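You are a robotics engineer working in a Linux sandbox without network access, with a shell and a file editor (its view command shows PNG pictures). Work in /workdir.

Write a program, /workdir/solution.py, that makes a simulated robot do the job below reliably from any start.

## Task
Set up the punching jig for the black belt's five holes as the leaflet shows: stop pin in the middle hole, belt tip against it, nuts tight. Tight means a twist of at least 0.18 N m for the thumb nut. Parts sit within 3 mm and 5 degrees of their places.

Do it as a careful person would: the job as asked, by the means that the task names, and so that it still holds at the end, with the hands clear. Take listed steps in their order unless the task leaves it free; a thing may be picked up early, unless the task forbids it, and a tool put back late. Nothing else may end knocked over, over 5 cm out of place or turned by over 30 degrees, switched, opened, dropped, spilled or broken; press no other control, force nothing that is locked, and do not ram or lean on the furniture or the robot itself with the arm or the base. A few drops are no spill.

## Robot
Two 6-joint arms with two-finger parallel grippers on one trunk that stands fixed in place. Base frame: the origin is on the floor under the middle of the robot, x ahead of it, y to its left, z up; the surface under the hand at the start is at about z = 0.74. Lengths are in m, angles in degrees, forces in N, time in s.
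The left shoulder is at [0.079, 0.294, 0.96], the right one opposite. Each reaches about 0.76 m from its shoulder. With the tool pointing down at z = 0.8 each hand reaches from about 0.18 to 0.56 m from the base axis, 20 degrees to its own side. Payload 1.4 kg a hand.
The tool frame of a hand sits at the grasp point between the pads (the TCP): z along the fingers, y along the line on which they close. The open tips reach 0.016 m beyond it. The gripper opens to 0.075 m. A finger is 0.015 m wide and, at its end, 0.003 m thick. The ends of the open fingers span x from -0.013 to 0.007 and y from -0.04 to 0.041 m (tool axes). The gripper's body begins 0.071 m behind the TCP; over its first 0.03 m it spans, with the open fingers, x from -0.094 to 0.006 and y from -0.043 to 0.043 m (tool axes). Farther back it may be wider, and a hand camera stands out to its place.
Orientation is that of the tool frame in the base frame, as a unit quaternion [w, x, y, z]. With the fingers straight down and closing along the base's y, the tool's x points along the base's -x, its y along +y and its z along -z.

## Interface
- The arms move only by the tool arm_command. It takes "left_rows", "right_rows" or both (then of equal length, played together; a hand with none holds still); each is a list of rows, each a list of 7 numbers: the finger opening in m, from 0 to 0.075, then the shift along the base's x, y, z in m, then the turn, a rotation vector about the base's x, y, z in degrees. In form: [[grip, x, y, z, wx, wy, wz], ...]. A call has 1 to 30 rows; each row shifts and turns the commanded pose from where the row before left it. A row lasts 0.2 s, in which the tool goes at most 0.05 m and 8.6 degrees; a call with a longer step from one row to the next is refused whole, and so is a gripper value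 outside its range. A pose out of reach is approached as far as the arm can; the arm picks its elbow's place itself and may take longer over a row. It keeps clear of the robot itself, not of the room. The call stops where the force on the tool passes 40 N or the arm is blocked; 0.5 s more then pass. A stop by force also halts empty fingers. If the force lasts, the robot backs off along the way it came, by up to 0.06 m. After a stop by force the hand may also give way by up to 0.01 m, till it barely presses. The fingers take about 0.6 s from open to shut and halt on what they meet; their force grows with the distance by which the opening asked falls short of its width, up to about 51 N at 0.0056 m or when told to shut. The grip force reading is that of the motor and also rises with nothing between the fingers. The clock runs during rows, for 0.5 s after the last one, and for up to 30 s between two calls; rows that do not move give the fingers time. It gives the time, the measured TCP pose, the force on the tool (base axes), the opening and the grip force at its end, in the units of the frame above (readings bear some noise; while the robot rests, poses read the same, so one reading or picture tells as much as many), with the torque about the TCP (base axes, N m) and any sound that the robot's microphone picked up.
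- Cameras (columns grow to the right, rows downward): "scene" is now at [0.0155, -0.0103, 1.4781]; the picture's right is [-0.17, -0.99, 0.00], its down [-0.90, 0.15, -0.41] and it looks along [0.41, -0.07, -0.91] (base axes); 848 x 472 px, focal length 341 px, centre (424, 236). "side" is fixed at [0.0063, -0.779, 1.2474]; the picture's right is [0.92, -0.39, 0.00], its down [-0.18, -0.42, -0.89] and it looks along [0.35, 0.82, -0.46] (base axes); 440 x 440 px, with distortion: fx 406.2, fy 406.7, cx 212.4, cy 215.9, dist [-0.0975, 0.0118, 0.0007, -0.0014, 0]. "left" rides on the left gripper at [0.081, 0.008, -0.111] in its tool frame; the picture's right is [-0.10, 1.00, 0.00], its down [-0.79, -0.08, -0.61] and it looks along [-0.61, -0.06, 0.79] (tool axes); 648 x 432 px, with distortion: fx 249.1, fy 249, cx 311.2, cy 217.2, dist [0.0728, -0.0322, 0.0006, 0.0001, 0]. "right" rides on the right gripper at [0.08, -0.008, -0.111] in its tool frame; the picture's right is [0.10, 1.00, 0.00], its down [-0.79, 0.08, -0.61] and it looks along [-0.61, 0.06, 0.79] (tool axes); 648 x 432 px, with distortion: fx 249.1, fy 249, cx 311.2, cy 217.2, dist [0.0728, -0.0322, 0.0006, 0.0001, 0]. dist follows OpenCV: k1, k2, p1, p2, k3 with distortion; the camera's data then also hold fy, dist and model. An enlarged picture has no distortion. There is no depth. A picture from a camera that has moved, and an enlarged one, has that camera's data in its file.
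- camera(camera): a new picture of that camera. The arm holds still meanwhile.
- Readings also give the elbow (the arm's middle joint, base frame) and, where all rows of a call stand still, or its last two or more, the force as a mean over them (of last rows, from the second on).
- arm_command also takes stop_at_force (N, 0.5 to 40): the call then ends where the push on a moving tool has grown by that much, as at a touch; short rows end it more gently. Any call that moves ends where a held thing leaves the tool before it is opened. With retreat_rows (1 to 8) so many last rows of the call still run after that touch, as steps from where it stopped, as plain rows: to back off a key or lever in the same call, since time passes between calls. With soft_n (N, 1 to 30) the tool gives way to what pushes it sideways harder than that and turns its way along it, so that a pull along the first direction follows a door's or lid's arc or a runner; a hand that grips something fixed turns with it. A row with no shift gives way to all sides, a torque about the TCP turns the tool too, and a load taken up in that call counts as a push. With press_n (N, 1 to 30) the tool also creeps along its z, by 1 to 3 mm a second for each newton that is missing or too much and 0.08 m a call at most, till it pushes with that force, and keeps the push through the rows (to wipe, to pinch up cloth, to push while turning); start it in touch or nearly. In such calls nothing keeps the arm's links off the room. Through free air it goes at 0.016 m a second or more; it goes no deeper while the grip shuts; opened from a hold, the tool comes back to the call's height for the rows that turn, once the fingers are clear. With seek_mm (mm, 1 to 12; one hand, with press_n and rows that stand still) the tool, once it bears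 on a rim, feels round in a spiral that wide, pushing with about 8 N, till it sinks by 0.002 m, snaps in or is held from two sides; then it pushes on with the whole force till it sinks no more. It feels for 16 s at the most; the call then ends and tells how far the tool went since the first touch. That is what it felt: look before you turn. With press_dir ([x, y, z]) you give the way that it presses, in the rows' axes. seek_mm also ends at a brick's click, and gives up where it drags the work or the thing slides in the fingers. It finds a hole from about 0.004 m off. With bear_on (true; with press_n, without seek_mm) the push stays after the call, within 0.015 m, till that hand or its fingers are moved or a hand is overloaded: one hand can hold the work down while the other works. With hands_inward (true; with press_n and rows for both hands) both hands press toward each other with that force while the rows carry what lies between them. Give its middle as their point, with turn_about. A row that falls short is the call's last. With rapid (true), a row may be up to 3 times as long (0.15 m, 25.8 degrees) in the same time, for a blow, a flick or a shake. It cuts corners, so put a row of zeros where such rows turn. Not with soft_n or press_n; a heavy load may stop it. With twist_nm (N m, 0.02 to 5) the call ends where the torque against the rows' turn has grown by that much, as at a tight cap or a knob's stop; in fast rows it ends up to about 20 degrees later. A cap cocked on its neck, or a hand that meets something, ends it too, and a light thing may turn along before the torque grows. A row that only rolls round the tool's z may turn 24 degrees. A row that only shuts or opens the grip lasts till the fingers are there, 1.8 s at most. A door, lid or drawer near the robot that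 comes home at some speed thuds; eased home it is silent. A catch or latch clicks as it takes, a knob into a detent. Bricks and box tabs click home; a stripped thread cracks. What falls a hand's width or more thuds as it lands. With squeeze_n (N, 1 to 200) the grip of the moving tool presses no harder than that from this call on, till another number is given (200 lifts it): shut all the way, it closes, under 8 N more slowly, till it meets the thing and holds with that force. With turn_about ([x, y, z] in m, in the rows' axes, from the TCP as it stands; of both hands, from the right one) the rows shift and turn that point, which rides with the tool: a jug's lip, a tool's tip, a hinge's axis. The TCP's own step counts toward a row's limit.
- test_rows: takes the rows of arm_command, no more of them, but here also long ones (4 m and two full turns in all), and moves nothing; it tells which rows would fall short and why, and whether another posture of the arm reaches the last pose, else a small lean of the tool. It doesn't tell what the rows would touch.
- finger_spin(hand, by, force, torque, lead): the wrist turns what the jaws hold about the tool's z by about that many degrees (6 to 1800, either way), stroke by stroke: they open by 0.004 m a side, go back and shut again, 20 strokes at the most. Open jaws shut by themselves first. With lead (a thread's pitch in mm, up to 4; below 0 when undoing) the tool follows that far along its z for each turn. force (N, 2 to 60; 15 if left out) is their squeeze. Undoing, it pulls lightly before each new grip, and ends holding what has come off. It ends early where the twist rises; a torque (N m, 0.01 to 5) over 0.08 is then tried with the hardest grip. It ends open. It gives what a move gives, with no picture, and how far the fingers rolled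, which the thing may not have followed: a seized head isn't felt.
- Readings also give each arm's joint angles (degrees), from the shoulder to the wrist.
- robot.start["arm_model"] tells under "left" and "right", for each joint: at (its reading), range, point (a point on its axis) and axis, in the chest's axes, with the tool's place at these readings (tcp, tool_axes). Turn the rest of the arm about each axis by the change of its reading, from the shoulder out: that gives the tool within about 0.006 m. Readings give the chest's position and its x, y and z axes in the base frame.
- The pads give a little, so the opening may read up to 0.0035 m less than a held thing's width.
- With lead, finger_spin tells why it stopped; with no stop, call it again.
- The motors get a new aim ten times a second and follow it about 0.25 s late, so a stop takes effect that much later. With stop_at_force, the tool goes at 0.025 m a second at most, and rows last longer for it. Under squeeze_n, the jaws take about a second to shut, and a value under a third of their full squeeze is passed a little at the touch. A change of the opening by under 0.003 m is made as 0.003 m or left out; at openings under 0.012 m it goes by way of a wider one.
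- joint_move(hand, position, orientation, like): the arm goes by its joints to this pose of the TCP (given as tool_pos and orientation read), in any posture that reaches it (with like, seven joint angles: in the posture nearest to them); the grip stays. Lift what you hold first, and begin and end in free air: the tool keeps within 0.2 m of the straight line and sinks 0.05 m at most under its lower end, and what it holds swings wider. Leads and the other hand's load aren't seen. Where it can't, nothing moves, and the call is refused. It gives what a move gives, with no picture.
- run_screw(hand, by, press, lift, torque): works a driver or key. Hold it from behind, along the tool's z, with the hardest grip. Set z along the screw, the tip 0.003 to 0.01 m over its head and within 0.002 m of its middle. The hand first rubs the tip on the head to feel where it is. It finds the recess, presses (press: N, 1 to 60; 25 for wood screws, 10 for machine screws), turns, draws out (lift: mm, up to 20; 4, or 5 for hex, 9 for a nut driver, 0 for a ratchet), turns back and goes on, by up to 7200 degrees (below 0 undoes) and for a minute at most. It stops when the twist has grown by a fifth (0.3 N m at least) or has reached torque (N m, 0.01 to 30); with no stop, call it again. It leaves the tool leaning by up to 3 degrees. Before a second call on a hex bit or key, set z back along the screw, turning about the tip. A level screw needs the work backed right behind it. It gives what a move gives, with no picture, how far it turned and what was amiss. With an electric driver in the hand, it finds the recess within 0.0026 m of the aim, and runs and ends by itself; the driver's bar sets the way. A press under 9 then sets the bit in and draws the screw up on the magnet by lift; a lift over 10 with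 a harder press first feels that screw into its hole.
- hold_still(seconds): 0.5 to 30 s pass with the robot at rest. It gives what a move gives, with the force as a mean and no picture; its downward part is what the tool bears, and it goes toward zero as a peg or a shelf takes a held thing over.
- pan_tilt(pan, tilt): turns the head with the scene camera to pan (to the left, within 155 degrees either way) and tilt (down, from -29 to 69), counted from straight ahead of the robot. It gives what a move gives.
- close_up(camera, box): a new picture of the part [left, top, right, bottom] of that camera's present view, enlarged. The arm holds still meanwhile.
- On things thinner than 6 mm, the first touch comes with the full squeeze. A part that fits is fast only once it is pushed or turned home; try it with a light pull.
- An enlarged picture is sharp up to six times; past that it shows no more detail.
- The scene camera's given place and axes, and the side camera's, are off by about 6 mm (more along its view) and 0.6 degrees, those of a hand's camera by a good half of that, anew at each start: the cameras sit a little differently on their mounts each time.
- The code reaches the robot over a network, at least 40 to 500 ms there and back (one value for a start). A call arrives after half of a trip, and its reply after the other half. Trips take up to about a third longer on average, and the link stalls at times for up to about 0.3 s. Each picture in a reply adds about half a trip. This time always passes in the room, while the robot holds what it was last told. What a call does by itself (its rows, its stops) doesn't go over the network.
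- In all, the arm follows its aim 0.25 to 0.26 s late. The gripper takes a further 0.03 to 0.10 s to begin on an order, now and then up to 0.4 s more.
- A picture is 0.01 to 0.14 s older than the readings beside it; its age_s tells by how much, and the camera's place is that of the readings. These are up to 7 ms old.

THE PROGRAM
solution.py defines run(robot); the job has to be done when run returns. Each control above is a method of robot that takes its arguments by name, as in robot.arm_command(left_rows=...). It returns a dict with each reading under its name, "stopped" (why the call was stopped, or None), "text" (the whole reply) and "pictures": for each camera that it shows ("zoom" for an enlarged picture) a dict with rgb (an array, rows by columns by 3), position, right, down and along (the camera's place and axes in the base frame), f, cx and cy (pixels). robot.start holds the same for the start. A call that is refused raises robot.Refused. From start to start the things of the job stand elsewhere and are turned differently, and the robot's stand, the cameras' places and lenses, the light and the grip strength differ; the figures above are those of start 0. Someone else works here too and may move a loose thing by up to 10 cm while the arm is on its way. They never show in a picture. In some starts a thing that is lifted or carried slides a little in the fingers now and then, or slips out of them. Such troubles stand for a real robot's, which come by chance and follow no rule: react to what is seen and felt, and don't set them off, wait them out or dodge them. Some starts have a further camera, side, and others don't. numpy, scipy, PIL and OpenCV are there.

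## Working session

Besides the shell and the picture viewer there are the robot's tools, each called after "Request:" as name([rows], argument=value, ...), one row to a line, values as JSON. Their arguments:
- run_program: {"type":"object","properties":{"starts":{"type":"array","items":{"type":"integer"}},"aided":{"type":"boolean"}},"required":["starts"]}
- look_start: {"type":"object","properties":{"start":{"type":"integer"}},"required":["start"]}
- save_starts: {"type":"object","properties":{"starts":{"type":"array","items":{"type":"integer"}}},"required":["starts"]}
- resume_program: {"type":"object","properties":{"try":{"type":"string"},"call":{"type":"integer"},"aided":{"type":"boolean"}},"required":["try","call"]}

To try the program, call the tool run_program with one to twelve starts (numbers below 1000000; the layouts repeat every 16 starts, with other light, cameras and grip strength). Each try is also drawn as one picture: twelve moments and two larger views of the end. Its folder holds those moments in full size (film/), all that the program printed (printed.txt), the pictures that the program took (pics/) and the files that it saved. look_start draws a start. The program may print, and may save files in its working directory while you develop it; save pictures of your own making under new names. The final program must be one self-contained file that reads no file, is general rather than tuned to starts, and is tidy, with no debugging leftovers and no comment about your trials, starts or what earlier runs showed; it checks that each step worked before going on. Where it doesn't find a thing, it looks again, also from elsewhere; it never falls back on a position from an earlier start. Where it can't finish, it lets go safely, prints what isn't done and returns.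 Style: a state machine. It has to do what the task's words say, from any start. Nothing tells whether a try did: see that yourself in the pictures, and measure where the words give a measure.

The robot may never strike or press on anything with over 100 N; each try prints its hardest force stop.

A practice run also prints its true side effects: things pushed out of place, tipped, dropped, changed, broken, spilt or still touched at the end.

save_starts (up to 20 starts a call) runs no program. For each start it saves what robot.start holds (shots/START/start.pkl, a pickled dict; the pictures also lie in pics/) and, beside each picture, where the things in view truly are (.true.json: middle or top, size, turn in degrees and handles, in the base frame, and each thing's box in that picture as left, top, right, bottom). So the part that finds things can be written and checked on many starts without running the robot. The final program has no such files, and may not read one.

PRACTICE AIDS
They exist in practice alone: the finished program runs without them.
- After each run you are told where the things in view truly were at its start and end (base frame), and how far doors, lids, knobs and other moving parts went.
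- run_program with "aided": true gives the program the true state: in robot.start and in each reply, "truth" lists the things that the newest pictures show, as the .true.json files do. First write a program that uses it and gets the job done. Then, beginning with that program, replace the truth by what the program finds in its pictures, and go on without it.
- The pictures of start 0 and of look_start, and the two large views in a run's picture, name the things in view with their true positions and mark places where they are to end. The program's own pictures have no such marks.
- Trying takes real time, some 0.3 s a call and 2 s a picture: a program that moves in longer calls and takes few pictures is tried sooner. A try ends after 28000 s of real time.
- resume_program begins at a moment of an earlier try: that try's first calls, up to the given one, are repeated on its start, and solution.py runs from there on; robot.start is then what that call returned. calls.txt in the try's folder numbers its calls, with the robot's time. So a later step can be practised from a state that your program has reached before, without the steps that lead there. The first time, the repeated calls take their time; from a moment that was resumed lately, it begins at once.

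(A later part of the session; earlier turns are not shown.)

Request:
run_program(starts=[236,237,238,239,240,241,242,243,244,245,246,247])

```text
start 236: the program ran to its end; ended at 1877 s after 1097 calls; force stops 0; side effects: none; picture: runs/057_start236/film.png
truly, at the start (base frame, m): punching pad middle [0.459, 0.232, 0.745], turned -94.0 degrees; stop pin middle [0.331, -0.248, 0.754], turned -96.0 degrees; pointed belt blank middle [0.284, 0.038, 0.77], turned -110.0 degrees; punch guide middle [0.329, 0.298, 0.754], turned -85.0 degrees; drive punch middle [0.52, -0.233, 0.782], turned -90.0 degrees; drive punch middle [0.52, -0.269, 0.782], turned -90.0 degrees; drive punch middle [0.52, -0.305, 0.782], turned -90.0 degrees; drive punch middle [0.52, -0.341, 0.782], turned -90.0 degrees; drive punch middle [0.52, -0.377, 0.782], turned -90.0 degrees; striking bar middle [0.562, 0.134, 0.749], turned 130.0 degrees; thumb nut middle [0.355, -0.163, 0.747], turned -58.0 degrees; thumb nut middle [0.459, -0.386, 0.747], turned -53.0 degrees; leather washer middle [0.335, 0.433, 0.745], turned -90.0 degrees; leather washer middle [0.41, 0.433, 0.745], turned -90.0 degrees; brass pommel middle [0.485, 0.433, 0.749], turned -90.0 degrees; leather washer middle [0.335, 0.497, 0.745], turned -90.0 degrees
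truly, at the end (base frame, m): punching pad middle [0.445, -0.02, 0.755], turned 90.0 degrees; stop pin middle [0.445, 0.094, 0.765], turned -124.0 degrees; pointed belt blank middle [0.446, -0.04, 0.79], turned -90.0 degrees; punch guide middle [0.444, -0.021, 0.778], turned 90.0 degrees; drive punch middle [0.444, 0.024, 0.799], turned 120.0 degrees; drive punch middle [0.444, 0.002, 0.799], turned 119.0 degrees; drive punch middle [0.444, -0.02, 0.799], turned 120.0 degrees; drive punch middle [0.444, -0.042, 0.799], turned 121.0 degrees; drive punch middle [0.445, -0.065, 0.799], turned 105.0 degrees; striking bar middle [0.444, -0.021, 0.837], turned 90.0 degrees; thumb nut middle [0.476, 0.04, 0.799], turned -54.0 degrees; thumb nut middle [0.414, -0.08, 0.799], turned 149.0 degrees; brass buckle prong middle [0.332, -0.554, 0.751], turned to -0.0 degrees (shut 0.0, open 75.0); leather washer middle [0.335, 0.561, 0.745], turned -90.0 degrees; leather washer middle [0.335, 0.497, 0.745], turned -90.0 degrees; brass buckle middle [0.337, -0.598, 0.744], turned -84.0 degrees
truly, parts that move: brass buckle prong turns from 0 (shut) to 75 (open) degrees: -0 at the start, -0 to -0 on the way, -0 at the end
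grasp: the left arm was stopped: stopped in row 7 (left hand): the held thing left the tool; the commanded pose is now the measured one

start 237: the program ran to its end; ended at 1625 s after 987 calls; force stops 0; side effects: none; picture: runs/057_start237/film.png
truly, at the start (base frame, m): punching pad middle [0.526, 0.142, 0.745], turned -88.0 degrees; stop pin middle [0.488, -0.391, 0.754], turned 11.0 degrees; pointed belt blank middle [0.317, -0.132, 0.77], turned -106.0 degrees; punch guide middle [0.35, 0.094, 0.754], turned -93.0 degrees; drive punch middle [0.57, -0.333, 0.782], turned -90.0 degrees; drive punch middle [0.57, -0.369, 0.782], turned -90.0 degrees; drive punch middle [0.57, -0.405, 0.782], turned -90.0 degrees; drive punch middle [0.57, -0.441, 0.782], turned -90.0 degrees; drive punch middle [0.57, -0.477, 0.782], turned -90.0 degrees; striking bar middle [0.578, 0.115, 0.749], turned -91.0 degrees; thumb nut middle [0.422, -0.148, 0.747], turned -169.0 degrees; thumb nut middle [0.32, -0.433, 0.747], turned 164.0 degrees; brass buckle prong middle [0.382, -0.654, 0.751], turned to -0.0 degrees (shut 0.0, open 75.0); leather washer middle [0.385, 0.333, 0.745], turned -90.0 degrees; brass buckle middle [0.387, -0.698, 0.744], turned -84.0 degrees; leather washer middle [0.46, 0.333, 0.745], turned -90.0 degrees
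truly, at the end (base frame, m): punching pad middle [0.495, -0.12, 0.755], turned -90.0 degrees; stop pin middle [0.495, -0.006, 0.765], turned -96.0 degrees; pointed belt blank middle [0.495, -0.14, 0.79], turned -90.0 degrees; punch guide middle [0.495, -0.12, 0.778], turned -90.0 degrees; drive punch middle [0.495, -0.076, 0.799], turned -56.0 degrees; drive punch middle [0.495, -0.098, 0.799], turned 51.0 degrees; drive punch middle [0.495, -0.12, 0.799], turned 50.0 degrees; drive punch middle [0.495, -0.142, 0.799], turned 33.0 degrees; drive punch middle [0.495, -0.164, 0.799], turned 41.0 degrees; striking bar middle [0.496, -0.12, 0.837], turned -90.0 degrees; thumb nut middle [0.526, -0.06, 0.799], turned -169.0 degrees; thumb nut middle [0.464, -0.18, 0.799], turned 79.0 degrees; leather washer middle [0.385, 0.525, 0.745], turned -90.0 degrees; brass buckle prong middle [0.382, -0.654, 0.751], turned to -0.0 degrees (shut 0.0, open 75.0); leather washer middle [0.385, 0.461, 0.745], turned -90.0 degrees; brass buckle middle [0.387, -0.698, 0.744], turned -84.0 degrees
truly, parts that move: brass buckle prong turns from 0 (shut) to 75 (open) degrees: -0 at the start, -0 to -0 on the way, -0 at the end
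approach: the pad is not where it was

start 238: the program ran to its end; ended at 1774 s after 1077 calls; force stops 0; side effects: none; picture: runs/057_start238/film.png
truly, at the start (base frame, m): punching pad middle [0.482, 0.05, 0.745], turned 101.0 degrees; stop pin middle [0.25, -0.144, 0.754], turned -117.0 degrees; pointed belt blank middle [0.221, 0.007, 0.77], turned -74.0 degrees; punch guide middle [0.331, 0.273, 0.754], turned 160.0 degrees; drive punch middle [0.47, -0.233, 0.782], turned -90.0 degrees; drive punch middle [0.47, -0.269, 0.782], turned -90.0 degrees; drive punch middle [0.47, -0.305, 0.782], turned -90.0 degrees; drive punch middle [0.47, -0.341, 0.782], turned -90.0 degrees; drive punch middle [0.47, -0.377, 0.782], turned -90.0 degrees; striking bar middle [0.485, 0.293, 0.749], turned -34.0 degrees; thumb nut middle [0.286, -0.257, 0.747], turned 36.0 degrees; thumb nut middle [0.187, -0.26, 0.747], turned -59.0 degrees; brass buckle prong middle [0.282, -0.554, 0.751], turned to -0.0 degrees (shut 0.0, open 75.0); brass buckle middle [0.287, -0.598, 0.744], turned -84.0 degrees; belt keeper middle [0.405, -0.57, 0.747], turned -75.0 degrees; leather washer middle [0.285, 0.433, 0.745], turned -90.0 degrees
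truly, at the end (base frame, m): punching pad middle [0.396, -0.02, 0.755], turned 90.0 degrees; stop pin middle [0.395, 0.094, 0.765], turned -99.0 degrees; pointed belt blank middle [0.395, -0.04, 0.79], turned -90.0 degrees; punch guide middle [0.395, -0.02, 0.778], turned 90.0 degrees; drive punch middle [0.395, 0.025, 0.799], turned 120.0 degrees; drive punch middle [0.395, 0.003, 0.799], turned -90.0 degrees; drive punch middle [0.395, -0.02, 0.799], turned 121.0 degrees; drive punch middle [0.395, -0.042, 0.799], turned 120.0 degrees; drive punch middle [0.395, -0.063, 0.799], turned 120.0 degrees; striking bar middle [0.395, -0.019, 0.837], turned -90.0 degrees; thumb nut middle [0.426, 0.04, 0.799], turned -25.0 degrees; thumb nut middle [0.364, -0.08, 0.799], turned 50.0 degrees; brass buckle prong middle [0.282, -0.554, 0.751], turned to -0.0 degrees (shut 0.0, open 75.0); leather washer middle [0.285, 0.561, 0.745], turned -90.0 degrees; brass buckle middle [0.287, -0.598, 0.744], turned -84.0 degrees; leather washer middle [0.285, 0.497, 0.745], turned -90.0 degrees
truly, parts that move: brass buckle prong turns from 0 (shut) to 75 (open) degrees: -0 at the start, -0 to -0 on the way, -0 at the end
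approach: the guide is not where it was

start 239: the program ran to its end; ended at 1930 s after 1040 calls; force stops 0; side effects: none; picture: runs/057_start239/film.png
truly, at the start (base frame, m): punching pad middle [0.603, 0.074, 0.745], turned -65.0 degrees; stop pin middle [0.429, -0.249, 0.754], turned 14.0 degrees; pointed belt blank middle [0.319, -0.12, 0.77], turned -89.0 degrees; punch guide middle [0.361, 0.178, 0.754], turned -69.0 degrees; drive punch middle [0.57, -0.283, 0.782], turned -90.0 degrees; drive punch middle [0.57, -0.319, 0.782], turned -90.0 degrees; drive punch middle [0.57, -0.355, 0.782], turned -90.0 degrees; drive punch middle [0.57, -0.391, 0.782], turned -90.0 degrees; drive punch middle [0.57, -0.427, 0.782], turned -90.0 degrees; striking bar middle [0.61, 0.291, 0.749], turned 115.0 degrees; thumb nut middle [0.382, -0.19, 0.747], turned 37.0 degrees; thumb nut middle [0.345, -0.346, 0.747], turned 47.0 degrees; brass buckle prong middle [0.382, -0.604, 0.751], turned to -0.0 degrees (shut 0.0, open 75.0); brass buckle middle [0.387, -0.648, 0.744], turned -84.0 degrees; leather washer middle [0.385, 0.383, 0.745], turned -90.0 degrees; belt keeper middle [0.505, -0.62, 0.747], turned -75.0 degrees
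truly, at the end (base frame, m): punching pad middle [0.496, -0.07, 0.755], turned -90.0 degrees; stop pin middle [0.495, 0.044, 0.765], turned 27.0 degrees; pointed belt blank middle [0.495, -0.09, 0.79], turned -90.0 degrees; punch guide middle [0.495, -0.07, 0.778], turned -90.0 degrees; drive punch middle [0.495, -0.026, 0.799], turned 91.0 degrees; drive punch middle [0.495, -0.048, 0.799], turned 90.0 degrees; drive punch middle [0.495, -0.07, 0.799], turned 90.0 degrees; drive punch middle [0.495, -0.092, 0.799], turned 91.0 degrees; drive punch middle [0.495, -0.114, 0.799], turned -44.0 degrees; striking bar middle [0.496, -0.07, 0.837], turned 90.0 degrees; thumb nut middle [0.526, -0.01, 0.799], turned 42.0 degrees; thumb nut middle [0.464, -0.13, 0.799], turned -25.0 degrees; brass buckle prong middle [0.382, -0.604, 0.751], turned to -0.0 degrees (shut 0.0, open 75.0); leather washer middle [0.385, 0.575, 0.745], turned -90.0 degrees; leather washer middle [0.385, 0.511, 0.745], turned -90.0 degrees; brass buckle middle [0.387, -0.648, 0.744], turned -84.0 degrees
truly, parts that move: brass buckle prong turns from 0 (shut) to 75 (open) degrees: -0 at the start, -0 to -0 on the way, -0 at the end

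start 240: the program ran to its end; ended at 1760 s after 1018 calls; force stops 0; side effects: none; picture: runs/057_start240/film.png
truly, at the start (base frame, m): punching pad middle [0.464, 0.278, 0.745], turned 129.0 degrees; stop pin middle [0.425, -0.262, 0.754], turned 14.0 degrees; pointed belt blank middle [0.243, -0.081, 0.77], turned -108.0 degrees; punch guide middle [0.267, 0.252, 0.754], turned -64.0 degrees; drive punch middle [0.47, -0.233, 0.782], turned -90.0 degrees; drive punch middle [0.47, -0.269, 0.782], turned -90.0 degrees; drive punch middle [0.47, -0.305, 0.782], turned -90.0 degrees; drive punch middle [0.47, -0.341, 0.782], turned -90.0 degrees; drive punch middle [0.47, -0.377, 0.782], turned -90.0 degrees; striking bar middle [0.493, 0.168, 0.749], turned 179.0 degrees; thumb nut middle [0.329, -0.185, 0.747], turned -115.0 degrees; thumb nut middle [0.264, -0.359, 0.747], turned -118.0 degrees; brass buckle prong middle [0.282, -0.554, 0.751], turned to -0.0 degrees (shut 0.0, open 75.0); brass buckle middle [0.287, -0.598, 0.744], turned -84.0 degrees; belt keeper middle [0.405, -0.57, 0.747], turned -75.0 degrees; leather washer middle [0.285, 0.433, 0.745], turned -90.0 degrees
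truly, at the end (base frame, m): punching pad middle [0.395, -0.02, 0.755], turned 90.0 degrees; stop pin middle [0.395, 0.094, 0.765], turned -15.0 degrees; pointed belt blank middle [0.395, -0.04, 0.79], turned -90.0 degrees; punch guide middle [0.395, -0.02, 0.778], turned -90.0 degrees; drive punch middle [0.395, 0.024, 0.799], turned 119.0 degrees; drive punch middle [0.395, 0.002, 0.799], turned 119.0 degrees; drive punch middle [0.395, -0.02, 0.799], turned 120.0 degrees; drive punch middle [0.394, -0.042, 0.799], turned 105.0 degrees; drive punch middle [0.395, -0.064, 0.799], turned 120.0 degrees; striking bar middle [0.395, -0.021, 0.837], turned 90.0 degrees; thumb nut middle [0.426, 0.04, 0.799], turned 171.0 degrees; thumb nut middle [0.364, -0.08, 0.799], turned -113.0 degrees; brass buckle prong middle [0.282, -0.554, 0.751], turned to -0.0 degrees (shut 0.0, open 75.0); leather washer middle [0.285, 0.561, 0.745], turned -90.0 degrees; brass buckle middle [0.287, -0.598, 0.744], turned -84.0 degrees; leather washer middle [0.285, 0.497, 0.745], turned -90.0 degrees
truly, parts that move: brass buckle prong turns from 0 (shut) to 75 (open) degrees: -0 at the start, -0 to -0 on the way, -0 at the end

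start 241: the program ran to its end; ended at 2111 s after 1103 calls; force stops 0; side effects: none; picture: runs/057_start241/film.png
truly, at the start (base frame, m): punching pad middle [0.584, 0.361, 0.745], turned 162.0 degrees; stop pin middle [0.381, -0.285, 0.748], turned 100.0 degrees; pointed belt blank middle [0.312, -0.047, 0.77], turned -71.0 degrees; punch guide middle [0.291, 0.204, 0.754], turned 70.0 degrees; drive punch middle [0.52, -0.233, 0.782], turned -90.0 degrees; drive punch middle [0.52, -0.269, 0.782], turned -90.0 degrees; drive punch middle [0.52, -0.305, 0.782], turned -90.0 degrees; drive punch middle [0.52, -0.341, 0.782], turned -90.0 degrees; drive punch middle [0.52, -0.377, 0.782], turned -90.0 degrees; striking bar middle [0.508, 0.243, 0.749], turned 180.0 degrees; thumb nut middle [0.348, -0.248, 0.747], turned 101.0 degrees; thumb nut middle [0.284, -0.227, 0.747], turned -111.0 degrees; brass buckle prong middle [0.332, -0.554, 0.751], turned to -0.0 degrees (shut 0.0, open 75.0); brass buckle middle [0.337, -0.598, 0.744], turned -84.0 degrees; belt keeper middle [0.455, -0.57, 0.747], turned -75.0 degrees; leather washer middle [0.335, 0.433, 0.745], turned -90.0 degrees
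truly, at the end (base frame, m): punching pad middle [0.445, -0.02, 0.755], turned 90.0 degrees; stop pin middle [0.445, 0.094, 0.765], turned -122.0 degrees; pointed belt blank middle [0.445, -0.04, 0.79], turned -90.0 degrees; punch guide middle [0.445, -0.019, 0.778], turned -90.0 degrees; drive punch middle [0.445, 0.025, 0.799], turned 105.0 degrees; drive punch middle [0.445, 0.003, 0.799], turned 105.0 degrees; drive punch middle [0.445, -0.019, 0.799], turned 105.0 degrees; drive punch middle [0.445, -0.041, 0.799], turned 105.0 degrees; drive punch middle [0.445, -0.063, 0.799], turned 105.0 degrees; striking bar middle [0.445, -0.019, 0.837], turned 90.0 degrees; thumb nut middle [0.414, -0.08, 0.799], turned 30.0 degrees; thumb nut middle [0.476, 0.04, 0.799], turned 157.0 degrees; brass buckle prong middle [0.332, -0.554, 0.751], turned to -0.0 degrees (shut 0.0, open 75.0); leather washer middle [0.335, 0.561, 0.745], turned -90.0 degrees; brass buckle middle [0.337, -0.598, 0.744], turned -84.0 degrees; leather washer middle [0.335, 0.497, 0.745], turned -90.0 degrees
truly, parts that move: brass buckle prong turns from 0 (shut) to 75 (open) degrees: -0 at the start, -0 to -0 on the way, -0 at the end
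check: the belt does not sit right
approach: the guide is not where it was
start_thread: the thumb nut does not catch the thread

start 242: the program ran to its end; ended at 1867 s after 920 calls; force stops 0; side effects: none; picture: runs/057_start242/film.png
truly, at the start (base frame, m): punching pad middle [0.386, 0.077, 0.745], turned -88.0 degrees; stop pin middle [0.412, -0.364, 0.754], turned 172.0 degrees; pointed belt blank middle [0.29, -0.119, 0.77], turned -85.0 degrees; punch guide middle [0.256, 0.145, 0.754], turned 60.0 degrees; drive punch middle [0.47, -0.383, 0.782], turned -90.0 degrees; drive punch middle [0.47, -0.419, 0.782], turned -90.0 degrees; drive punch middle [0.47, -0.455, 0.782], turned -90.0 degrees; drive punch middle [0.47, -0.491, 0.782], turned -90.0 degrees; drive punch middle [0.47, -0.527, 0.782], turned -90.0 degrees; striking bar middle [0.49, 0.159, 0.749], turned -110.0 degrees; thumb nut middle [0.296, -0.332, 0.747], turned 166.0 degrees; thumb nut middle [0.315, -0.435, 0.747], turned 65.0 degrees; punching leaflet middle [0.604, -0.187, 0.873], turned -89.0 degrees; leather washer middle [0.285, 0.283, 0.745], turned -90.0 degrees; leather washer middle [0.36, 0.283, 0.745], turned -90.0 degrees; brass pommel middle [0.435, 0.283, 0.749], turned -90.0 degrees
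truly, at the end (base frame, m): punching pad middle [0.395, -0.17, 0.755], turned -90.0 degrees; stop pin middle [0.395, -0.056, 0.765], turned 34.0 degrees; pointed belt blank middle [0.395, -0.19, 0.79], turned -90.0 degrees; punch guide middle [0.395, -0.17, 0.778], turned 90.0 degrees; drive punch middle [0.396, -0.126, 0.799], turned 105.0 degrees; drive punch middle [0.396, -0.148, 0.799], turned -60.0 degrees; drive punch middle [0.396, -0.17, 0.799], turned -75.0 degrees; drive punch middle [0.395, -0.192, 0.799], turned 104.0 degrees; drive punch middle [0.395, -0.214, 0.799], turned -45.0 degrees; striking bar middle [0.396, -0.17, 0.837], turned -90.0 degrees; thumb nut middle [0.426, -0.11, 0.799], turned 15.0 degrees; thumb nut middle [0.364, -0.23, 0.799], turned -20.0 degrees; leather washer middle [0.285, 0.475, 0.745], turned -90.0 degrees; maul bolt middle [0.375, 0.6, 0.803], turned -90.0 degrees; small rawhide disc middle [0.27, 0.72, 0.747], turned -90.0 degrees; leather washer middle [0.285, 0.411, 0.745], turned -90.0 degrees
truly, parts that move: brass buckle prong turns from 0 (shut) to 75 (open) degrees: -0 at the start, -0 to -0 on the way, -0 at the end

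start 243: the program ran to its end; ended at 1899 s after 1006 calls; force stops 0; side effects: none; picture: runs/057_start243/film.png
truly, at the start (base frame, m): punching pad middle [0.473, 0.151, 0.745], turned 93.0 degrees; stop pin middle [0.542, -0.257, 0.754], turned 89.0 degrees; pointed belt blank middle [0.297, -0.201, 0.77], turned -89.0 degrees; punch guide middle [0.3, 0.127, 0.754], turned -125.0 degrees; drive punch middle [0.52, -0.333, 0.782], turned -90.0 degrees; drive punch middle [0.52, -0.369, 0.782], turned -90.0 degrees; drive punch middle [0.52, -0.405, 0.782], turned -90.0 degrees; drive punch middle [0.52, -0.441, 0.782], turned -90.0 degrees; drive punch middle [0.52, -0.477, 0.782], turned -90.0 degrees; striking bar middle [0.56, 0.059, 0.749], turned 61.0 degrees; thumb nut middle [0.354, -0.192, 0.747], turned 102.0 degrees; thumb nut middle [0.34, -0.411, 0.747], turned 119.0 degrees; brass buckle prong middle [0.332, -0.654, 0.751], turned to -0.0 degrees (shut 0.0, open 75.0); leather washer middle [0.335, 0.333, 0.745], turned -90.0 degrees; leather washer middle [0.41, 0.333, 0.745], turned -90.0 degrees; brass buckle middle [0.337, -0.698, 0.744], turned -84.0 degrees
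truly, at the end (base frame, m): punching pad middle [0.445, -0.121, 0.755], turned 90.0 degrees; stop pin middle [0.445, -0.006, 0.765], turned -45.0 degrees; pointed belt blank middle [0.446, -0.14, 0.79], turned -90.0 degrees; punch guide middle [0.445, -0.12, 0.778], turned -90.0 degrees; drive punch middle [0.445, -0.075, 0.799], turned 104.0 degrees; drive punch middle [0.445, -0.097, 0.799], turned 104.0 degrees; drive punch middle [0.445, -0.119, 0.799], turned 104.0 degrees; drive punch middle [0.445, -0.141, 0.799], turned -58.0 degrees; drive punch middle [0.445, -0.163, 0.799], turned -59.0 degrees; striking bar middle [0.445, -0.12, 0.837], turned -89.0 degrees; thumb nut middle [0.476, -0.06, 0.799], turned -91.0 degrees; thumb nut middle [0.414, -0.18, 0.799], turned 32.0 degrees; leather washer middle [0.335, 0.525, 0.745], turned -90.0 degrees; leather washer middle [0.335, 0.461, 0.745], turned -90.0 degrees; brass buckle prong middle [0.332, -0.654, 0.751], turned to -0.0 degrees (shut 0.0, open 75.0); brass buckle middle [0.337, -0.698, 0.744], turned -84.0 degrees
truly, parts that move: brass buckle prong turns from 0 (shut) to 75 (open) degrees: -0 at the start, -0 to -0 on the way, -0 at the end

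start 244: the program ran to its end; ended at 1933 s after 1073 calls; force stops 0; side effects: none; picture: runs/057_start244/film.png
truly, at the start (base frame, m): punching pad middle [0.453, 0.325, 0.745], turned -168.0 degrees; stop pin middle [0.323, -0.096, 0.754], turned -23.0 degrees; pointed belt blank middle [0.254, 0.01, 0.77], turned -96.0 degrees; punch guide middle [0.317, 0.251, 0.754], turned -83.0 degrees; drive punch middle [0.47, -0.233, 0.782], turned -90.0 degrees; drive punch middle [0.47, -0.269, 0.782], turned -90.0 degrees; drive punch middle [0.47, -0.305, 0.782], turned -90.0 degrees; drive punch middle [0.47, -0.341, 0.782], turned -90.0 degrees; drive punch middle [0.47, -0.377, 0.782], turned -90.0 degrees; striking bar middle [0.507, 0.087, 0.749], turned 71.0 degrees; thumb nut middle [0.179, -0.148, 0.747], turned 133.0 degrees; thumb nut middle [0.373, -0.341, 0.747], turned -81.0 degrees; brass buckle prong middle [0.282, -0.554, 0.751], turned to -0.0 degrees (shut 0.0, open 75.0); brass buckle middle [0.287, -0.598, 0.744], turned -84.0 degrees; belt keeper middle [0.405, -0.57, 0.747], turned -75.0 degrees; leather washer middle [0.285, 0.433, 0.745], turned -90.0 degrees
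truly, at the end (base frame, m): punching pad middle [0.395, -0.02, 0.755], turned 90.0 degrees; stop pin middle [0.395, 0.094, 0.765], turned -66.0 degrees; pointed belt blank middle [0.396, -0.04, 0.79], turned -90.0 degrees; punch guide middle [0.395, -0.019, 0.778], turned 90.0 degrees; drive punch middle [0.395, 0.025, 0.799], turned 120.0 degrees; drive punch middle [0.395, 0.003, 0.799], turned 120.0 degrees; drive punch middle [0.395, -0.019, 0.799], turned 120.0 degrees; drive punch middle [0.395, -0.041, 0.799], turned 121.0 degrees; drive punch middle [0.395, -0.064, 0.799], turned 120.0 degrees; striking bar middle [0.396, -0.019, 0.837], turned -90.0 degrees; thumb nut middle [0.364, -0.08, 0.799], turned -101.0 degrees; thumb nut middle [0.426, 0.04, 0.799], turned -49.0 degrees; brass buckle prong middle [0.282, -0.554, 0.751], turned to -0.0 degrees (shut 0.0, open 75.0); leather washer middle [0.285, 0.561, 0.745], turned -90.0 degrees; leather washer middle [0.285, 0.497, 0.745], turned -90.0 degrees; brass buckle middle [0.287, -0.598, 0.744], turned -84.0 degrees
truly, parts that move: brass buckle prong turns from 0 (shut) to 75 (open) degrees: -0 at the start, -0 to -0 on the way, -0 at the end
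approach: the stop pin is not where it was

start 245: the program ran to its end; ended at 1610 s after 951 calls; force stops 0; side effects: none; picture: runs/057_start245/film.png
truly, at the start (base frame, m): punching pad middle [0.55, 0.32, 0.745], turned -20.0 degrees; stop pin middle [0.484, -0.214, 0.754], turned -52.0 degrees; pointed belt blank middle [0.242, -0.071, 0.77], turned -85.0 degrees; punch guide middle [0.33, 0.174, 0.754], turned 5.0 degrees; drive punch middle [0.47, -0.283, 0.782], turned -90.0 degrees; drive punch middle [0.47, -0.319, 0.782], turned -90.0 degrees; drive punch middle [0.47, -0.355, 0.782], turned -90.0 degrees; drive punch middle [0.47, -0.391, 0.782], turned -90.0 degrees; drive punch middle [0.47, -0.427, 0.782], turned -90.0 degrees; striking bar middle [0.481, 0.199, 0.749], turned 27.0 degrees; thumb nut middle [0.286, -0.261, 0.747], turned -145.0 degrees; thumb nut middle [0.403, -0.362, 0.747], turned -6.0 degrees; brass buckle prong middle [0.282, -0.604, 0.751], turned to -0.0 degrees (shut 0.0, open 75.0); brass buckle middle [0.287, -0.648, 0.744], turned -84.0 degrees; belt keeper middle [0.405, -0.62, 0.747], turned -75.0 degrees; leather washer middle [0.285, 0.383, 0.745], turned -90.0 degrees
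truly, at the end (base frame, m): punching pad middle [0.396, -0.07, 0.755], turned -90.0 degrees; stop pin middle [0.395, 0.044, 0.765], turned 158.0 degrees; pointed belt blank middle [0.395, -0.09, 0.79], turned -90.0 degrees; punch guide middle [0.395, -0.071, 0.778], turned -90.0 degrees; drive punch middle [0.395, -0.027, 0.799], turned 120.0 degrees; drive punch middle [0.395, -0.049, 0.799], turned 105.0 degrees; drive punch middle [0.395, -0.071, 0.799], turned 120.0 degrees; drive punch middle [0.395, -0.093, 0.799], turned 105.0 degrees; drive punch middle [0.395, -0.115, 0.799], turned 105.0 degrees; striking bar middle [0.395, -0.07, 0.837], turned -90.0 degrees; thumb nut middle [0.426, -0.01, 0.799], turned 158.0 degrees; thumb nut middle [0.364, -0.13, 0.799], turned -166.0 degrees; leather washer middle [0.285, 0.575, 0.745], turned -90.0 degrees; leather washer middle [0.285, 0.511, 0.745], turned -90.0 degrees; brass buckle prong middle [0.282, -0.604, 0.751], turned to -0.0 degrees (shut 0.0, open 75.0); brass buckle middle [0.287, -0.648, 0.744], turned -84.0 degrees
truly, parts that move: brass buckle prong turns from 0 (shut) to 75 (open) degrees: -0 at the start, -0 to -0 on the way, -0 at the end

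start 246: the program ran to its end; ended at 1669 s after 987 calls; force stops 0; side effects: none; picture: runs/057_start246/film.png
truly, at the start (base frame, m): punching pad middle [0.529, 0.256, 0.745], turned 159.0 degrees; stop pin middle [0.539, -0.197, 0.754], turned 135.0 degrees; pointed belt blank middle [0.252, -0.105, 0.77], turned 91.0 degrees; punch guide middle [0.297, 0.203, 0.754], turned 122.0 degrees; drive punch middle [0.47, -0.283, 0.782], turned -90.0 degrees; drive punch middle [0.47, -0.319, 0.782], turned -90.0 degrees; drive punch middle [0.47, -0.355, 0.782], turned -90.0 degrees; drive punch middle [0.47, -0.391, 0.782], turned -90.0 degrees; drive punch middle [0.47, -0.427, 0.782], turned -90.0 degrees; striking bar middle [0.455, 0.143, 0.749], turned 135.0 degrees; thumb nut middle [0.27, -0.314, 0.747], turned 129.0 degrees; thumb nut middle [0.362, -0.445, 0.747], turned -104.0 degrees; brass buckle prong middle [0.282, -0.604, 0.751], turned to -0.0 degrees (shut 0.0, open 75.0); brass buckle middle [0.287, -0.648, 0.744], turned -84.0 degrees; belt keeper middle [0.405, -0.62, 0.747], turned -75.0 degrees; leather washer middle [0.285, 0.383, 0.745], turned -90.0 degrees
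truly, at the end (base frame, m): punching pad middle [0.395, -0.07, 0.755], turned 90.0 degrees; stop pin middle [0.395, 0.044, 0.765], turned -11.0 degrees; pointed belt blank middle [0.395, -0.09, 0.79], turned -90.0 degrees; punch guide middle [0.395, -0.07, 0.778], turned 90.0 degrees; drive punch middle [0.395, -0.026, 0.799], turned 120.0 degrees; drive punch middle [0.395, -0.048, 0.799], turned 120.0 degrees; drive punch middle [0.395, -0.07, 0.799], turned 105.0 degrees; drive punch middle [0.394, -0.092, 0.799], turned 105.0 degrees; drive punch middle [0.394, -0.114, 0.799], turned -45.0 degrees; striking bar middle [0.395, -0.07, 0.837], turned 90.0 degrees; thumb nut middle [0.426, -0.01, 0.799], turned 27.0 degrees; thumb nut middle [0.364, -0.13, 0.799], turned 143.0 degrees; leather washer middle [0.285, 0.575, 0.745], turned -90.0 degrees; leather washer middle [0.285, 0.511, 0.745], turned -90.0 degrees; brass buckle prong middle [0.282, -0.604, 0.751], turned to -0.0 degrees (shut 0.0, open 75.0); brass buckle middle [0.287, -0.648, 0.744], turned -84.0 degrees
truly, parts that move: brass buckle prong turns from 0 (shut) to 75 (open) degrees: -0 at the start, -0 to -0 on the way, -0 at the end
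start_thread: the thumb nut does not catch the thread

start 247: the program ran to its end; ended at 1897 s after 1059 calls; force stops 0; side effects: none; picture: runs/057_start247/film.png
truly, at the start (base frame, m): punching pad middle [0.466, 0.227, 0.745], turned 22.0 degrees; stop pin middle [0.377, -0.163, 0.748], turned -177.0 degrees; pointed belt blank middle [0.25, 0.007, 0.77], turned -95.0 degrees; punch guide middle [0.259, 0.293, 0.754], turned -72.0 degrees; drive punch middle [0.47, -0.183, 0.782], turned -90.0 degrees; drive punch middle [0.47, -0.219, 0.782], turned -90.0 degrees; drive punch middle [0.47, -0.255, 0.782], turned -90.0 degrees; drive punch middle [0.47, -0.291, 0.782], turned -90.0 degrees; drive punch middle [0.47, -0.327, 0.782], turned -90.0 degrees; striking bar middle [0.52, 0.388, 0.749], turned 40.0 degrees; thumb nut middle [0.293, -0.182, 0.747], turned 180.0 degrees; thumb nut middle [0.356, -0.314, 0.747], turned -175.0 degrees; brass buckle prong middle [0.282, -0.504, 0.751], turned to -0.0 degrees (shut 0.0, open 75.0); brass buckle middle [0.287, -0.548, 0.744], turned -84.0 degrees; belt keeper middle [0.405, -0.52, 0.747], turned -75.0 degrees; leather washer middle [0.285, 0.483, 0.745], turned -90.0 degrees
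truly, at the end (base frame, m): punching pad middle [0.395, 0.03, 0.755], turned -90.0 degrees; stop pin middle [0.395, 0.144, 0.765], turned -169.0 degrees; pointed belt blank middle [0.395, 0.009, 0.79], turned -90.0 degrees; punch guide middle [0.394, 0.03, 0.778], turned -90.0 degrees; drive punch middle [0.394, 0.074, 0.799], turned 120.0 degrees; drive punch middle [0.394, 0.052, 0.799], turned 120.0 degrees; drive punch middle [0.394, 0.03, 0.799], turned 120.0 degrees; drive punch middle [0.394, 0.008, 0.799], turned -90.0 degrees; drive punch middle [0.394, -0.014, 0.799], turned 120.0 degrees; striking bar middle [0.394, 0.031, 0.837], turned -90.0 degrees; thumb nut middle [0.426, 0.09, 0.799], turned 143.0 degrees; thumb nut middle [0.364, -0.03, 0.799], turned 129.0 degrees; leather washer middle [0.285, 0.547, 0.745], turned -90.0 degrees; brass buckle prong middle [0.282, -0.504, 0.751], turned to -0.0 degrees (shut 0.0, open 75.0); leather washer middle [0.285, 0.483, 0.745], turned -90.0 degrees; leather washer middle [0.285, 0.611, 0.745], turned -90.0 degrees
truly, parts that move: brass buckle prong turns from 0 (shut) to 75 (open) degrees: -0 at the start, -0 to -0 on the way, -0 at the end
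survey: the belt's tip is not against the stop pin
```

```bash
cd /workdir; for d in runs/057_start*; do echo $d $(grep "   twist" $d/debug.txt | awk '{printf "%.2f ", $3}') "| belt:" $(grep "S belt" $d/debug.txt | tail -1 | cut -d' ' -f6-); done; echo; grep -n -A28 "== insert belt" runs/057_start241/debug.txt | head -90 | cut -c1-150
```

```text
runs/057_start236 0.34 0.35 | belt: S belt q0.82 212 [ 0.29 0.99 0.01 -0.03 -0.01 0.07]
runs/057_start237 0.33 0.39 | belt: S belt q0.86 139 [ 0.19 -0.33 0.01 -0. -0.01 0.03]
runs/057_start238 0.40 0.36 | belt: S belt q0.90 236 [ 0.24 -0.58 0. 0.01 -0.01 0.01]
runs/057_start239 0.28 0.37 | belt: S belt q0.89 184 [ 0.37 -0.58 0.03 0. 0.01 0.01]
runs/057_start240 0.38 0.37 | belt: S belt q0.88 252 [ 0.26 -0.4 -0.01 0.02 -0.07 0.02]
runs/057_start241 0.36 0.36 | belt: S belt q0.86 232 [ 0.34 -0.26 0. 0.06 -0.07 -0.03]
runs/057_start242 0.42 0.34 | belt: S belt q0.85 129 [ 0.19 0.62 0.01 -0.01 -0.01 0.05]
runs/057_start243 0.35 0.38 | belt: S belt q0.86 143 [ 0.8 0.5 0.06 0.08 -0.05 -0.1 ]
runs/057_start244 0.40 0.36 | belt: S belt q0.85 252 [ 0.21 -0.37 -0.01 0.01 -0.05 0.04]
runs/057_start245 0.38 0.39 | belt: S belt q0.88 183 [ 0.46 -1.12 0.02 0.02 -0.02 -0.01]
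runs/057_start246 0.36 0.34 | belt: S belt q0.85 174 [-0.01 0.83 -0.03 0.01 -0.02 0.03]
runs/057_start247 0.34 0.36 | belt: S belt q0.86 232 [ 0.24 -0.56 -0.01 0.03 -0.05 -0. ]

256:244 == insert belt t=452
257-245     step [-0.12 -0.23 -2.52] short [ 0.07 -0.12 -0.82] F [ 0.8  0.8 -0.2] T [-0.03 -0.02 -0.02]
258-246     step [-0.04 -0.18 -1.5 ] short [0.94 0.52 0.09] F [-2.9 -1.9 -1. ] T [-0.04 -0.01 -0.02]
259-247     step [ 0.35  0.1  -1.5 ] short [-0.14 -0.89  0.  ] F [ 0.  -0.6 -1.5] T [-0.05  0.02 -0.01]
260-248     step [ 0.   0.  -1.5] short [-0.9   0.01  0.1 ] F [-1.3 -1.4  0.1] T [-0.03  0.   -0.02]
261-249     step [ 0.   0.  -1.5] short [ 0.41  0.11 -0.11] F [-0.1  0.3  0.7] T [ 0.01 -0.03  0.  ]
262-250     step [ 0.   0.  -1.5] short [-0.   0.1 -1.1] F [-0.5 -1.3  2.8] T [ 0.03  0.03 -0.02]
263-251     step [ 0.   0.  -1.5] short [-0.1   0.41 -1.1 ] F [2.7 1.9 6.2] T [ 0.01  0.08 -0.05]
264-252     step [0.   0.   1.93] short [-0.1   0.    1.64] F [-2.9 -1.2 -0.2] T [-0.04 -0.03 -0.02]
265-252   lower -> -1.1 off [ 0.3   0.12 -0.77]
266-252 == slide belt t=462
267-255     step [0.02 1.5  0.  ] short [0.31 0.7  0.01] F [-2.1 -0.3  2.1] T [ 0.   -0.02  0.03]
268-256     step [0.02 1.5  0.  ] short [ 0.4  -0.01  0.01] F [-1.2 -1.6  1. ] T [ 0.03 -0.02  0.03]
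269-257     step [0.02 1.5  0.  ] short [-0.1  -0.11  0.01] F [-2.7 -1.7  0.4] T [ 0.11 -0.02  0.02]
270-258     step [0.02 1.5  0.  ] short [ 0.5  -0.11 -0.09] F [-1.7 -1.3 -0.4] T [-0.01  0.02 -0.03]
271-259     step [0.02 1.5  0.  ] short [-0.09  0.19  0.21] F [-1.8 -2.5  0.8] T [ 0.04 -0.01  0.04]
272-260     step [0.02 1.5  0.  ] short [-0.49  0.5  -0.19] F [-2.6 -3.2  1.4] T [ 0.11 -0.04  0.01]
273-261     step [0.02 1.5  0.  ] short [0.61 0.49 0.1 ] F [-2.9 -3.5  2.2] T [ 0.32 -0.02  0.01]
274-262     step [0.02 1.5  0.  ] short [-0.1   1.19 -0.19] F [-2.2 -3.2  1.2] T [ 0.29 -0.01  0.02]
275-263     step [0.02 1.5  0.  ] short [ 0.2   1.07 -0.51] F [-1.5 -3.9  0. ] T [ 0.25 -0.03  0.04]
276-264     step [0.02 1.5  0.  ] short [ 0.32  1.19 -0.31] F [ 0.3 -3.1  2.1] T [ 0.34 -0.01  0.03]
277-265     step [-0.04 -3.61  0.  ] short [-0.01 -2.6   0.79] F [ 2.6 -0.2  1.6] T [-0.03 -0.02  0.05]
278-265 == release belt t=479
279-268 == check belt t=485
280-269   fit 118 H jig q0.88 446 [ 0.1  -0.17  0.15 -0.01 -0.02 -0.  ]
281-270   fit 119 H belt q0.88 126 [-0.12 -1.89 -1.76 -0.09 -0.02  0.08]
282-272   settle 0 calls, left [ 0.38 -0.84 -1.98 -0.09  0.29 -0.48]
283-273   fit 120 H jig q0.83 695 [ 0.37 -1.15 -0.09 -0.05  0.03 -0.21]
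284-274   fit 121 H belt q0.80 227 [ 0.82 -2.79 -1.75 -0.    0.43  0.05]
```

```bash
cd /workdir && grep -n "S belt\|== .* belt\|TROUBLE" runs/057_start247/debug.txt | cut -c1-150 | head -50; for s in 241 246; do grep -n -B26 "not catch" runs/057_start$s/debug.txt | cut -c1-140; done
```

```text
12:15   fit 6 S belt q0.88 299 [ 0.57 -0.36 -1.78  0.06 -0.29  0.43]
239:225 == approach belt t=401
247:234 == grasp belt t=420
257:243 == carry belt t=430
259:246 == align belt t=439
265:251 == insert belt t=441
275:259 == slide belt t=451
286:271 == release belt t=464
287:274 == check belt t=470
294:280 == survey belt t=478
296:287   fit 124 S belt q0.88 272 [ 0.12 -7.78 -0.   -0.02 -0.02  0.08]
299:288   fit 129 S belt q0.79 199 [-0.19 -0.29 -0.33  0.22  0.06  0.36]
300:288   fit 130 S belt q0.78 199 [ 0.16 -9.86 -0.13  0.14  0.03  0.26]
302:288 == plan belt t=491
304:290 == approach belt t=491
312:300 == grasp belt t=513
322:308 == slide belt t=522
335:322 == release belt t=537
336:325 == check belt t=543
340:327 == survey belt t=543
342:333   fit 137 S belt q0.86 270 [ 0.18 -0.54 -0.01  0.02 -0.05  0.01]
345:333 == plan belt t=555
399:388   fit 153 S belt q0.87 234 [ 0.32 -0.56 -0.    0.05 -0.06 -0.04]
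540:560   fit 174 S belt q0.88 234 [ 0.34 -0.55 -0.    0.06 -0.07 -0.05]
680:727   fit 194 S belt q0.88 234 [ 0.35 -0.56 -0.    0.06 -0.06 -0.05]
736:785   fit 207 S belt q0.88 234 [ 0.33 -0.56 -0.    0.05 -0.06 -0.05]
791:838   fit 220 S belt q0.88 234 [ 0.35 -0.56 -0.    0.05 -0.06 -0.05]
846:892   fit 233 S belt q0.88 234 [ 0.33 -0.55 -0.    0.06 -0.07 -0.05]
901:946   fit 246 S belt q0.87 234 [ 0.34 -0.54 -0.    0.05 -0.06 -0.05]
959:1006   fit 261 S belt q0.87 234 [ 0.36 -0.56 -0.    0.06 -0.06 -0.05]
1007:1059   fit 274 S belt q0.86 232 [ 0.24 -0.56 -0.01  0.03 -0.05 -0.  ]
574-590   lower -> -0.7 off [-0.54 -0.03 -0.68]
575-593   fit 200 H nut q0.71 179 [ 0.14 -0.06  0.88 -0.11 -0.25  0.  ]
576-593    grip 0.0244 58.5 None Tz -0.01
577-593 == carry thumb nut t=1156
578-595   settle 0 calls, left [ 0.27  1.17 -1.41  0.13  0.14 -0.14]
579-595 == align thumb nut t=1164
580-597   fit 201 H jig q0.68 1699 [-1.03  1.66 -0.08  0.04 -0.23  0.13]
581-597   fit 202 H nut q0.82 270 [ 0.26 -0.32 -0.45 -0.69 -0.48  0.  ]
582-599   settle 2 calls, left [-0.16 -0.53  0.32  0.11 -0.12 -0.03]
583-601   fit 203 H jig q0.65 1657 [ 0.46 -0.26  0.03  0.01 -0.07 -0.05]
584-601   fit 204 H nut q0.82 267 [ 0.02 -0.03 -0.1  -0.1   0.1   0.  ]
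585-601 == insert thumb nut t=1168
586-602     step [ 0.04 -0.29 -2.6 ] short [-0.24 -0.32 -1.09] F [-0.3  0.5  0.5] T [-0.02 -0.03 -0.02]
587-603     step [-0.07 -0.3  -1.5 ] short [-0.24  0.48  0.9 ] F [ 0.1  1.4 -0.4] T [-0.04  0.   -0.01]
588-604     step [ 0.   0.  -1.5] short [-0.19 -0.73 -0.81] F [-1.5  0.5 -0.2] T [-0.05  0.01 -0.02]
589-605     step [ 0.   0.  -1.5] short [-0.08  0.39 -0.98] F [1.3 0.7 4.3] T [-0.05 -0.05 -0.01]
590-606     step [ 0.   0.  -1.5] short [ 0.41 -0.93 -1.  ] F [ 1.  -0.8  4.7] T [-0.1  -0.02 -0.04]
591-607     step [0.   0.   1.98] short [ 0.01 -0.02  1.79] F [-1.1  0.   2.9] T [-0.08  0.   -0.03]
592-607   lower -> -0.0 off [0.19 1.27 0.18]
593-607 == start_thread thumb nut t=1177
594-609     step [0.  0.  1.5] short [-0.1  -0.12  1.41] F [-2.5 -0.9 -0.2] T [ 0.04  0.02 -0.02]
595-610     step [0.  0.  1.5] short [0.   0.09 1.2 ] F [-1.4 -0.3  0. ] T [ 0.07 -0.01 -0.04]
596-611     step [0.  0.  1.5] short [0.5  0.29 1.02] F [-1.  -0.3 -1.2] T [ 0.07  0.03 -0.03]
597-612     step [0.  0.  1.5] short [-0.1  -0.12  0.31] F [ 0.3 -0.5 -1.5] T [0.01 0.03 0.01]
598-613     step [0.  0.  1.5] short [ 0.8   0.08 -0.6 ] F [ 1.7 -0.3 -1.6] T [0.04 0.03 0.  ]
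599-614     step [ 0.    0.   -1.84] short [-0.19  0.2  -1.44] F [ 0.7 -0.1 -0.4] T [0.03 0.03 0.  ]
600:614    TROUBLE the thumb nut does not catch the thread
424-477   lower -> 0.0 off [-0.   -0.58  0.03]
425-480   fit 127 H nut q0.77 193 [ 0.8   0.86 -0.17  0.06 -0.05  0.  ]
426-480    grip 0.0249 53.3 None Tz 0.01
427-480 == carry thumb nut t=848
428-483   settle 1 calls, left [-0.16 -0.96 -1.65 -0.    0.25 -0.03]
429-483 == align thumb nut t=858
430-485   fit 128 H jig q0.75 1778 [-0.65  0.85 -0.1  -0.05 -0.15  0.1 ]
431-485   fit 129 H nut q0.78 276 [-0.09 -0.04  0.05 -0.36 -0.29 -0.  ]
432-487   settle 2 calls, left [ 0.18 -0.55  0.54  0.13  0.27  0.06]
433-489   fit 130 H jig q0.75 1692 [ 0.25  0.32  0.07 -0.   -0.1   0.  ]
434-489   fit 131 H nut q0.78 273 [-0.2   0.15  0.31 -0.05  0.07 -0.  ]
435-489 == insert thumb nut t=861
436-490     step [ 0.19 -0.17 -2.76] short [-0.09  0.11 -0.49] F [-0.3 -0.1  0.1] T [-0.02  0.01 -0.01]
437-491     step [ 0.07 -0.06 -1.5 ] short [ 0.28 -0.08 -0.11] F [0.4 0.1 0.1] T [0.01 0.02 0.  ]
438-492     step [ 0.16 -0.07 -1.5 ] short [-0.05 -0.28 -0.68] F [-2.1  0.1 -0.1] T [-0.01 -0.01 -0.02]
439-493     step [ 0.   0.  -1.5] short [-0.2   0.09 -0.99] F [-1.3 -0.3  3.2] T [-0.08 -0.04 -0.01]
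440-494     step [ 0.   0.  -1.5] short [ 0.11 -0.02 -1.19] F [-1.  -1.   6.1] T [-0.12  0.   -0.03]
441-495     step [0.   0.   2.45] short [-0.19  0.19  2.15] F [-0.9 -0.3  3.2] T [-0.05  0.01 -0.04]
442-495   lower -> 0.5 off [0.1  0.13 0.75]
443-495 == start_thread thumb nut t=868
444-497     step [0.  0.  1.5] short [ 0.2  -0.51  1.4 ] F [ 0.1 -0.1  1.7] T [0.   0.01 0.04]
445-498     step [0.  0.  1.5] short [-0.1   0.2   1.19] F [0.7 0.2 0.7] T [ 0.02 -0.01  0.06]
446-499     step [0.  0.  1.5] short [0.88 0.67 0.24] F [-0.5 -0.6 -0.7] T [0.06 0.   0.05]
447-500     step [0.  0.  1.5] short [-0.49  0.19 -0.29] F [ 2.2  1.  -0.4] T [ 0.04  0.   -0.02]
448-501     step [0.  0.  1.5] short [0.79 0.38 0.32] F [-0.1 -0.4 -0.8] T [0.07 0.01 0.01]
449-502     step [ 0.    0.   -1.36] short [-0.3   0.19 -1.26] F [-1.6 -0.7 -1. ] T [ 0.04  0.01 -0.03]
450:502    TROUBLE the thumb nut does not catch the thread
```

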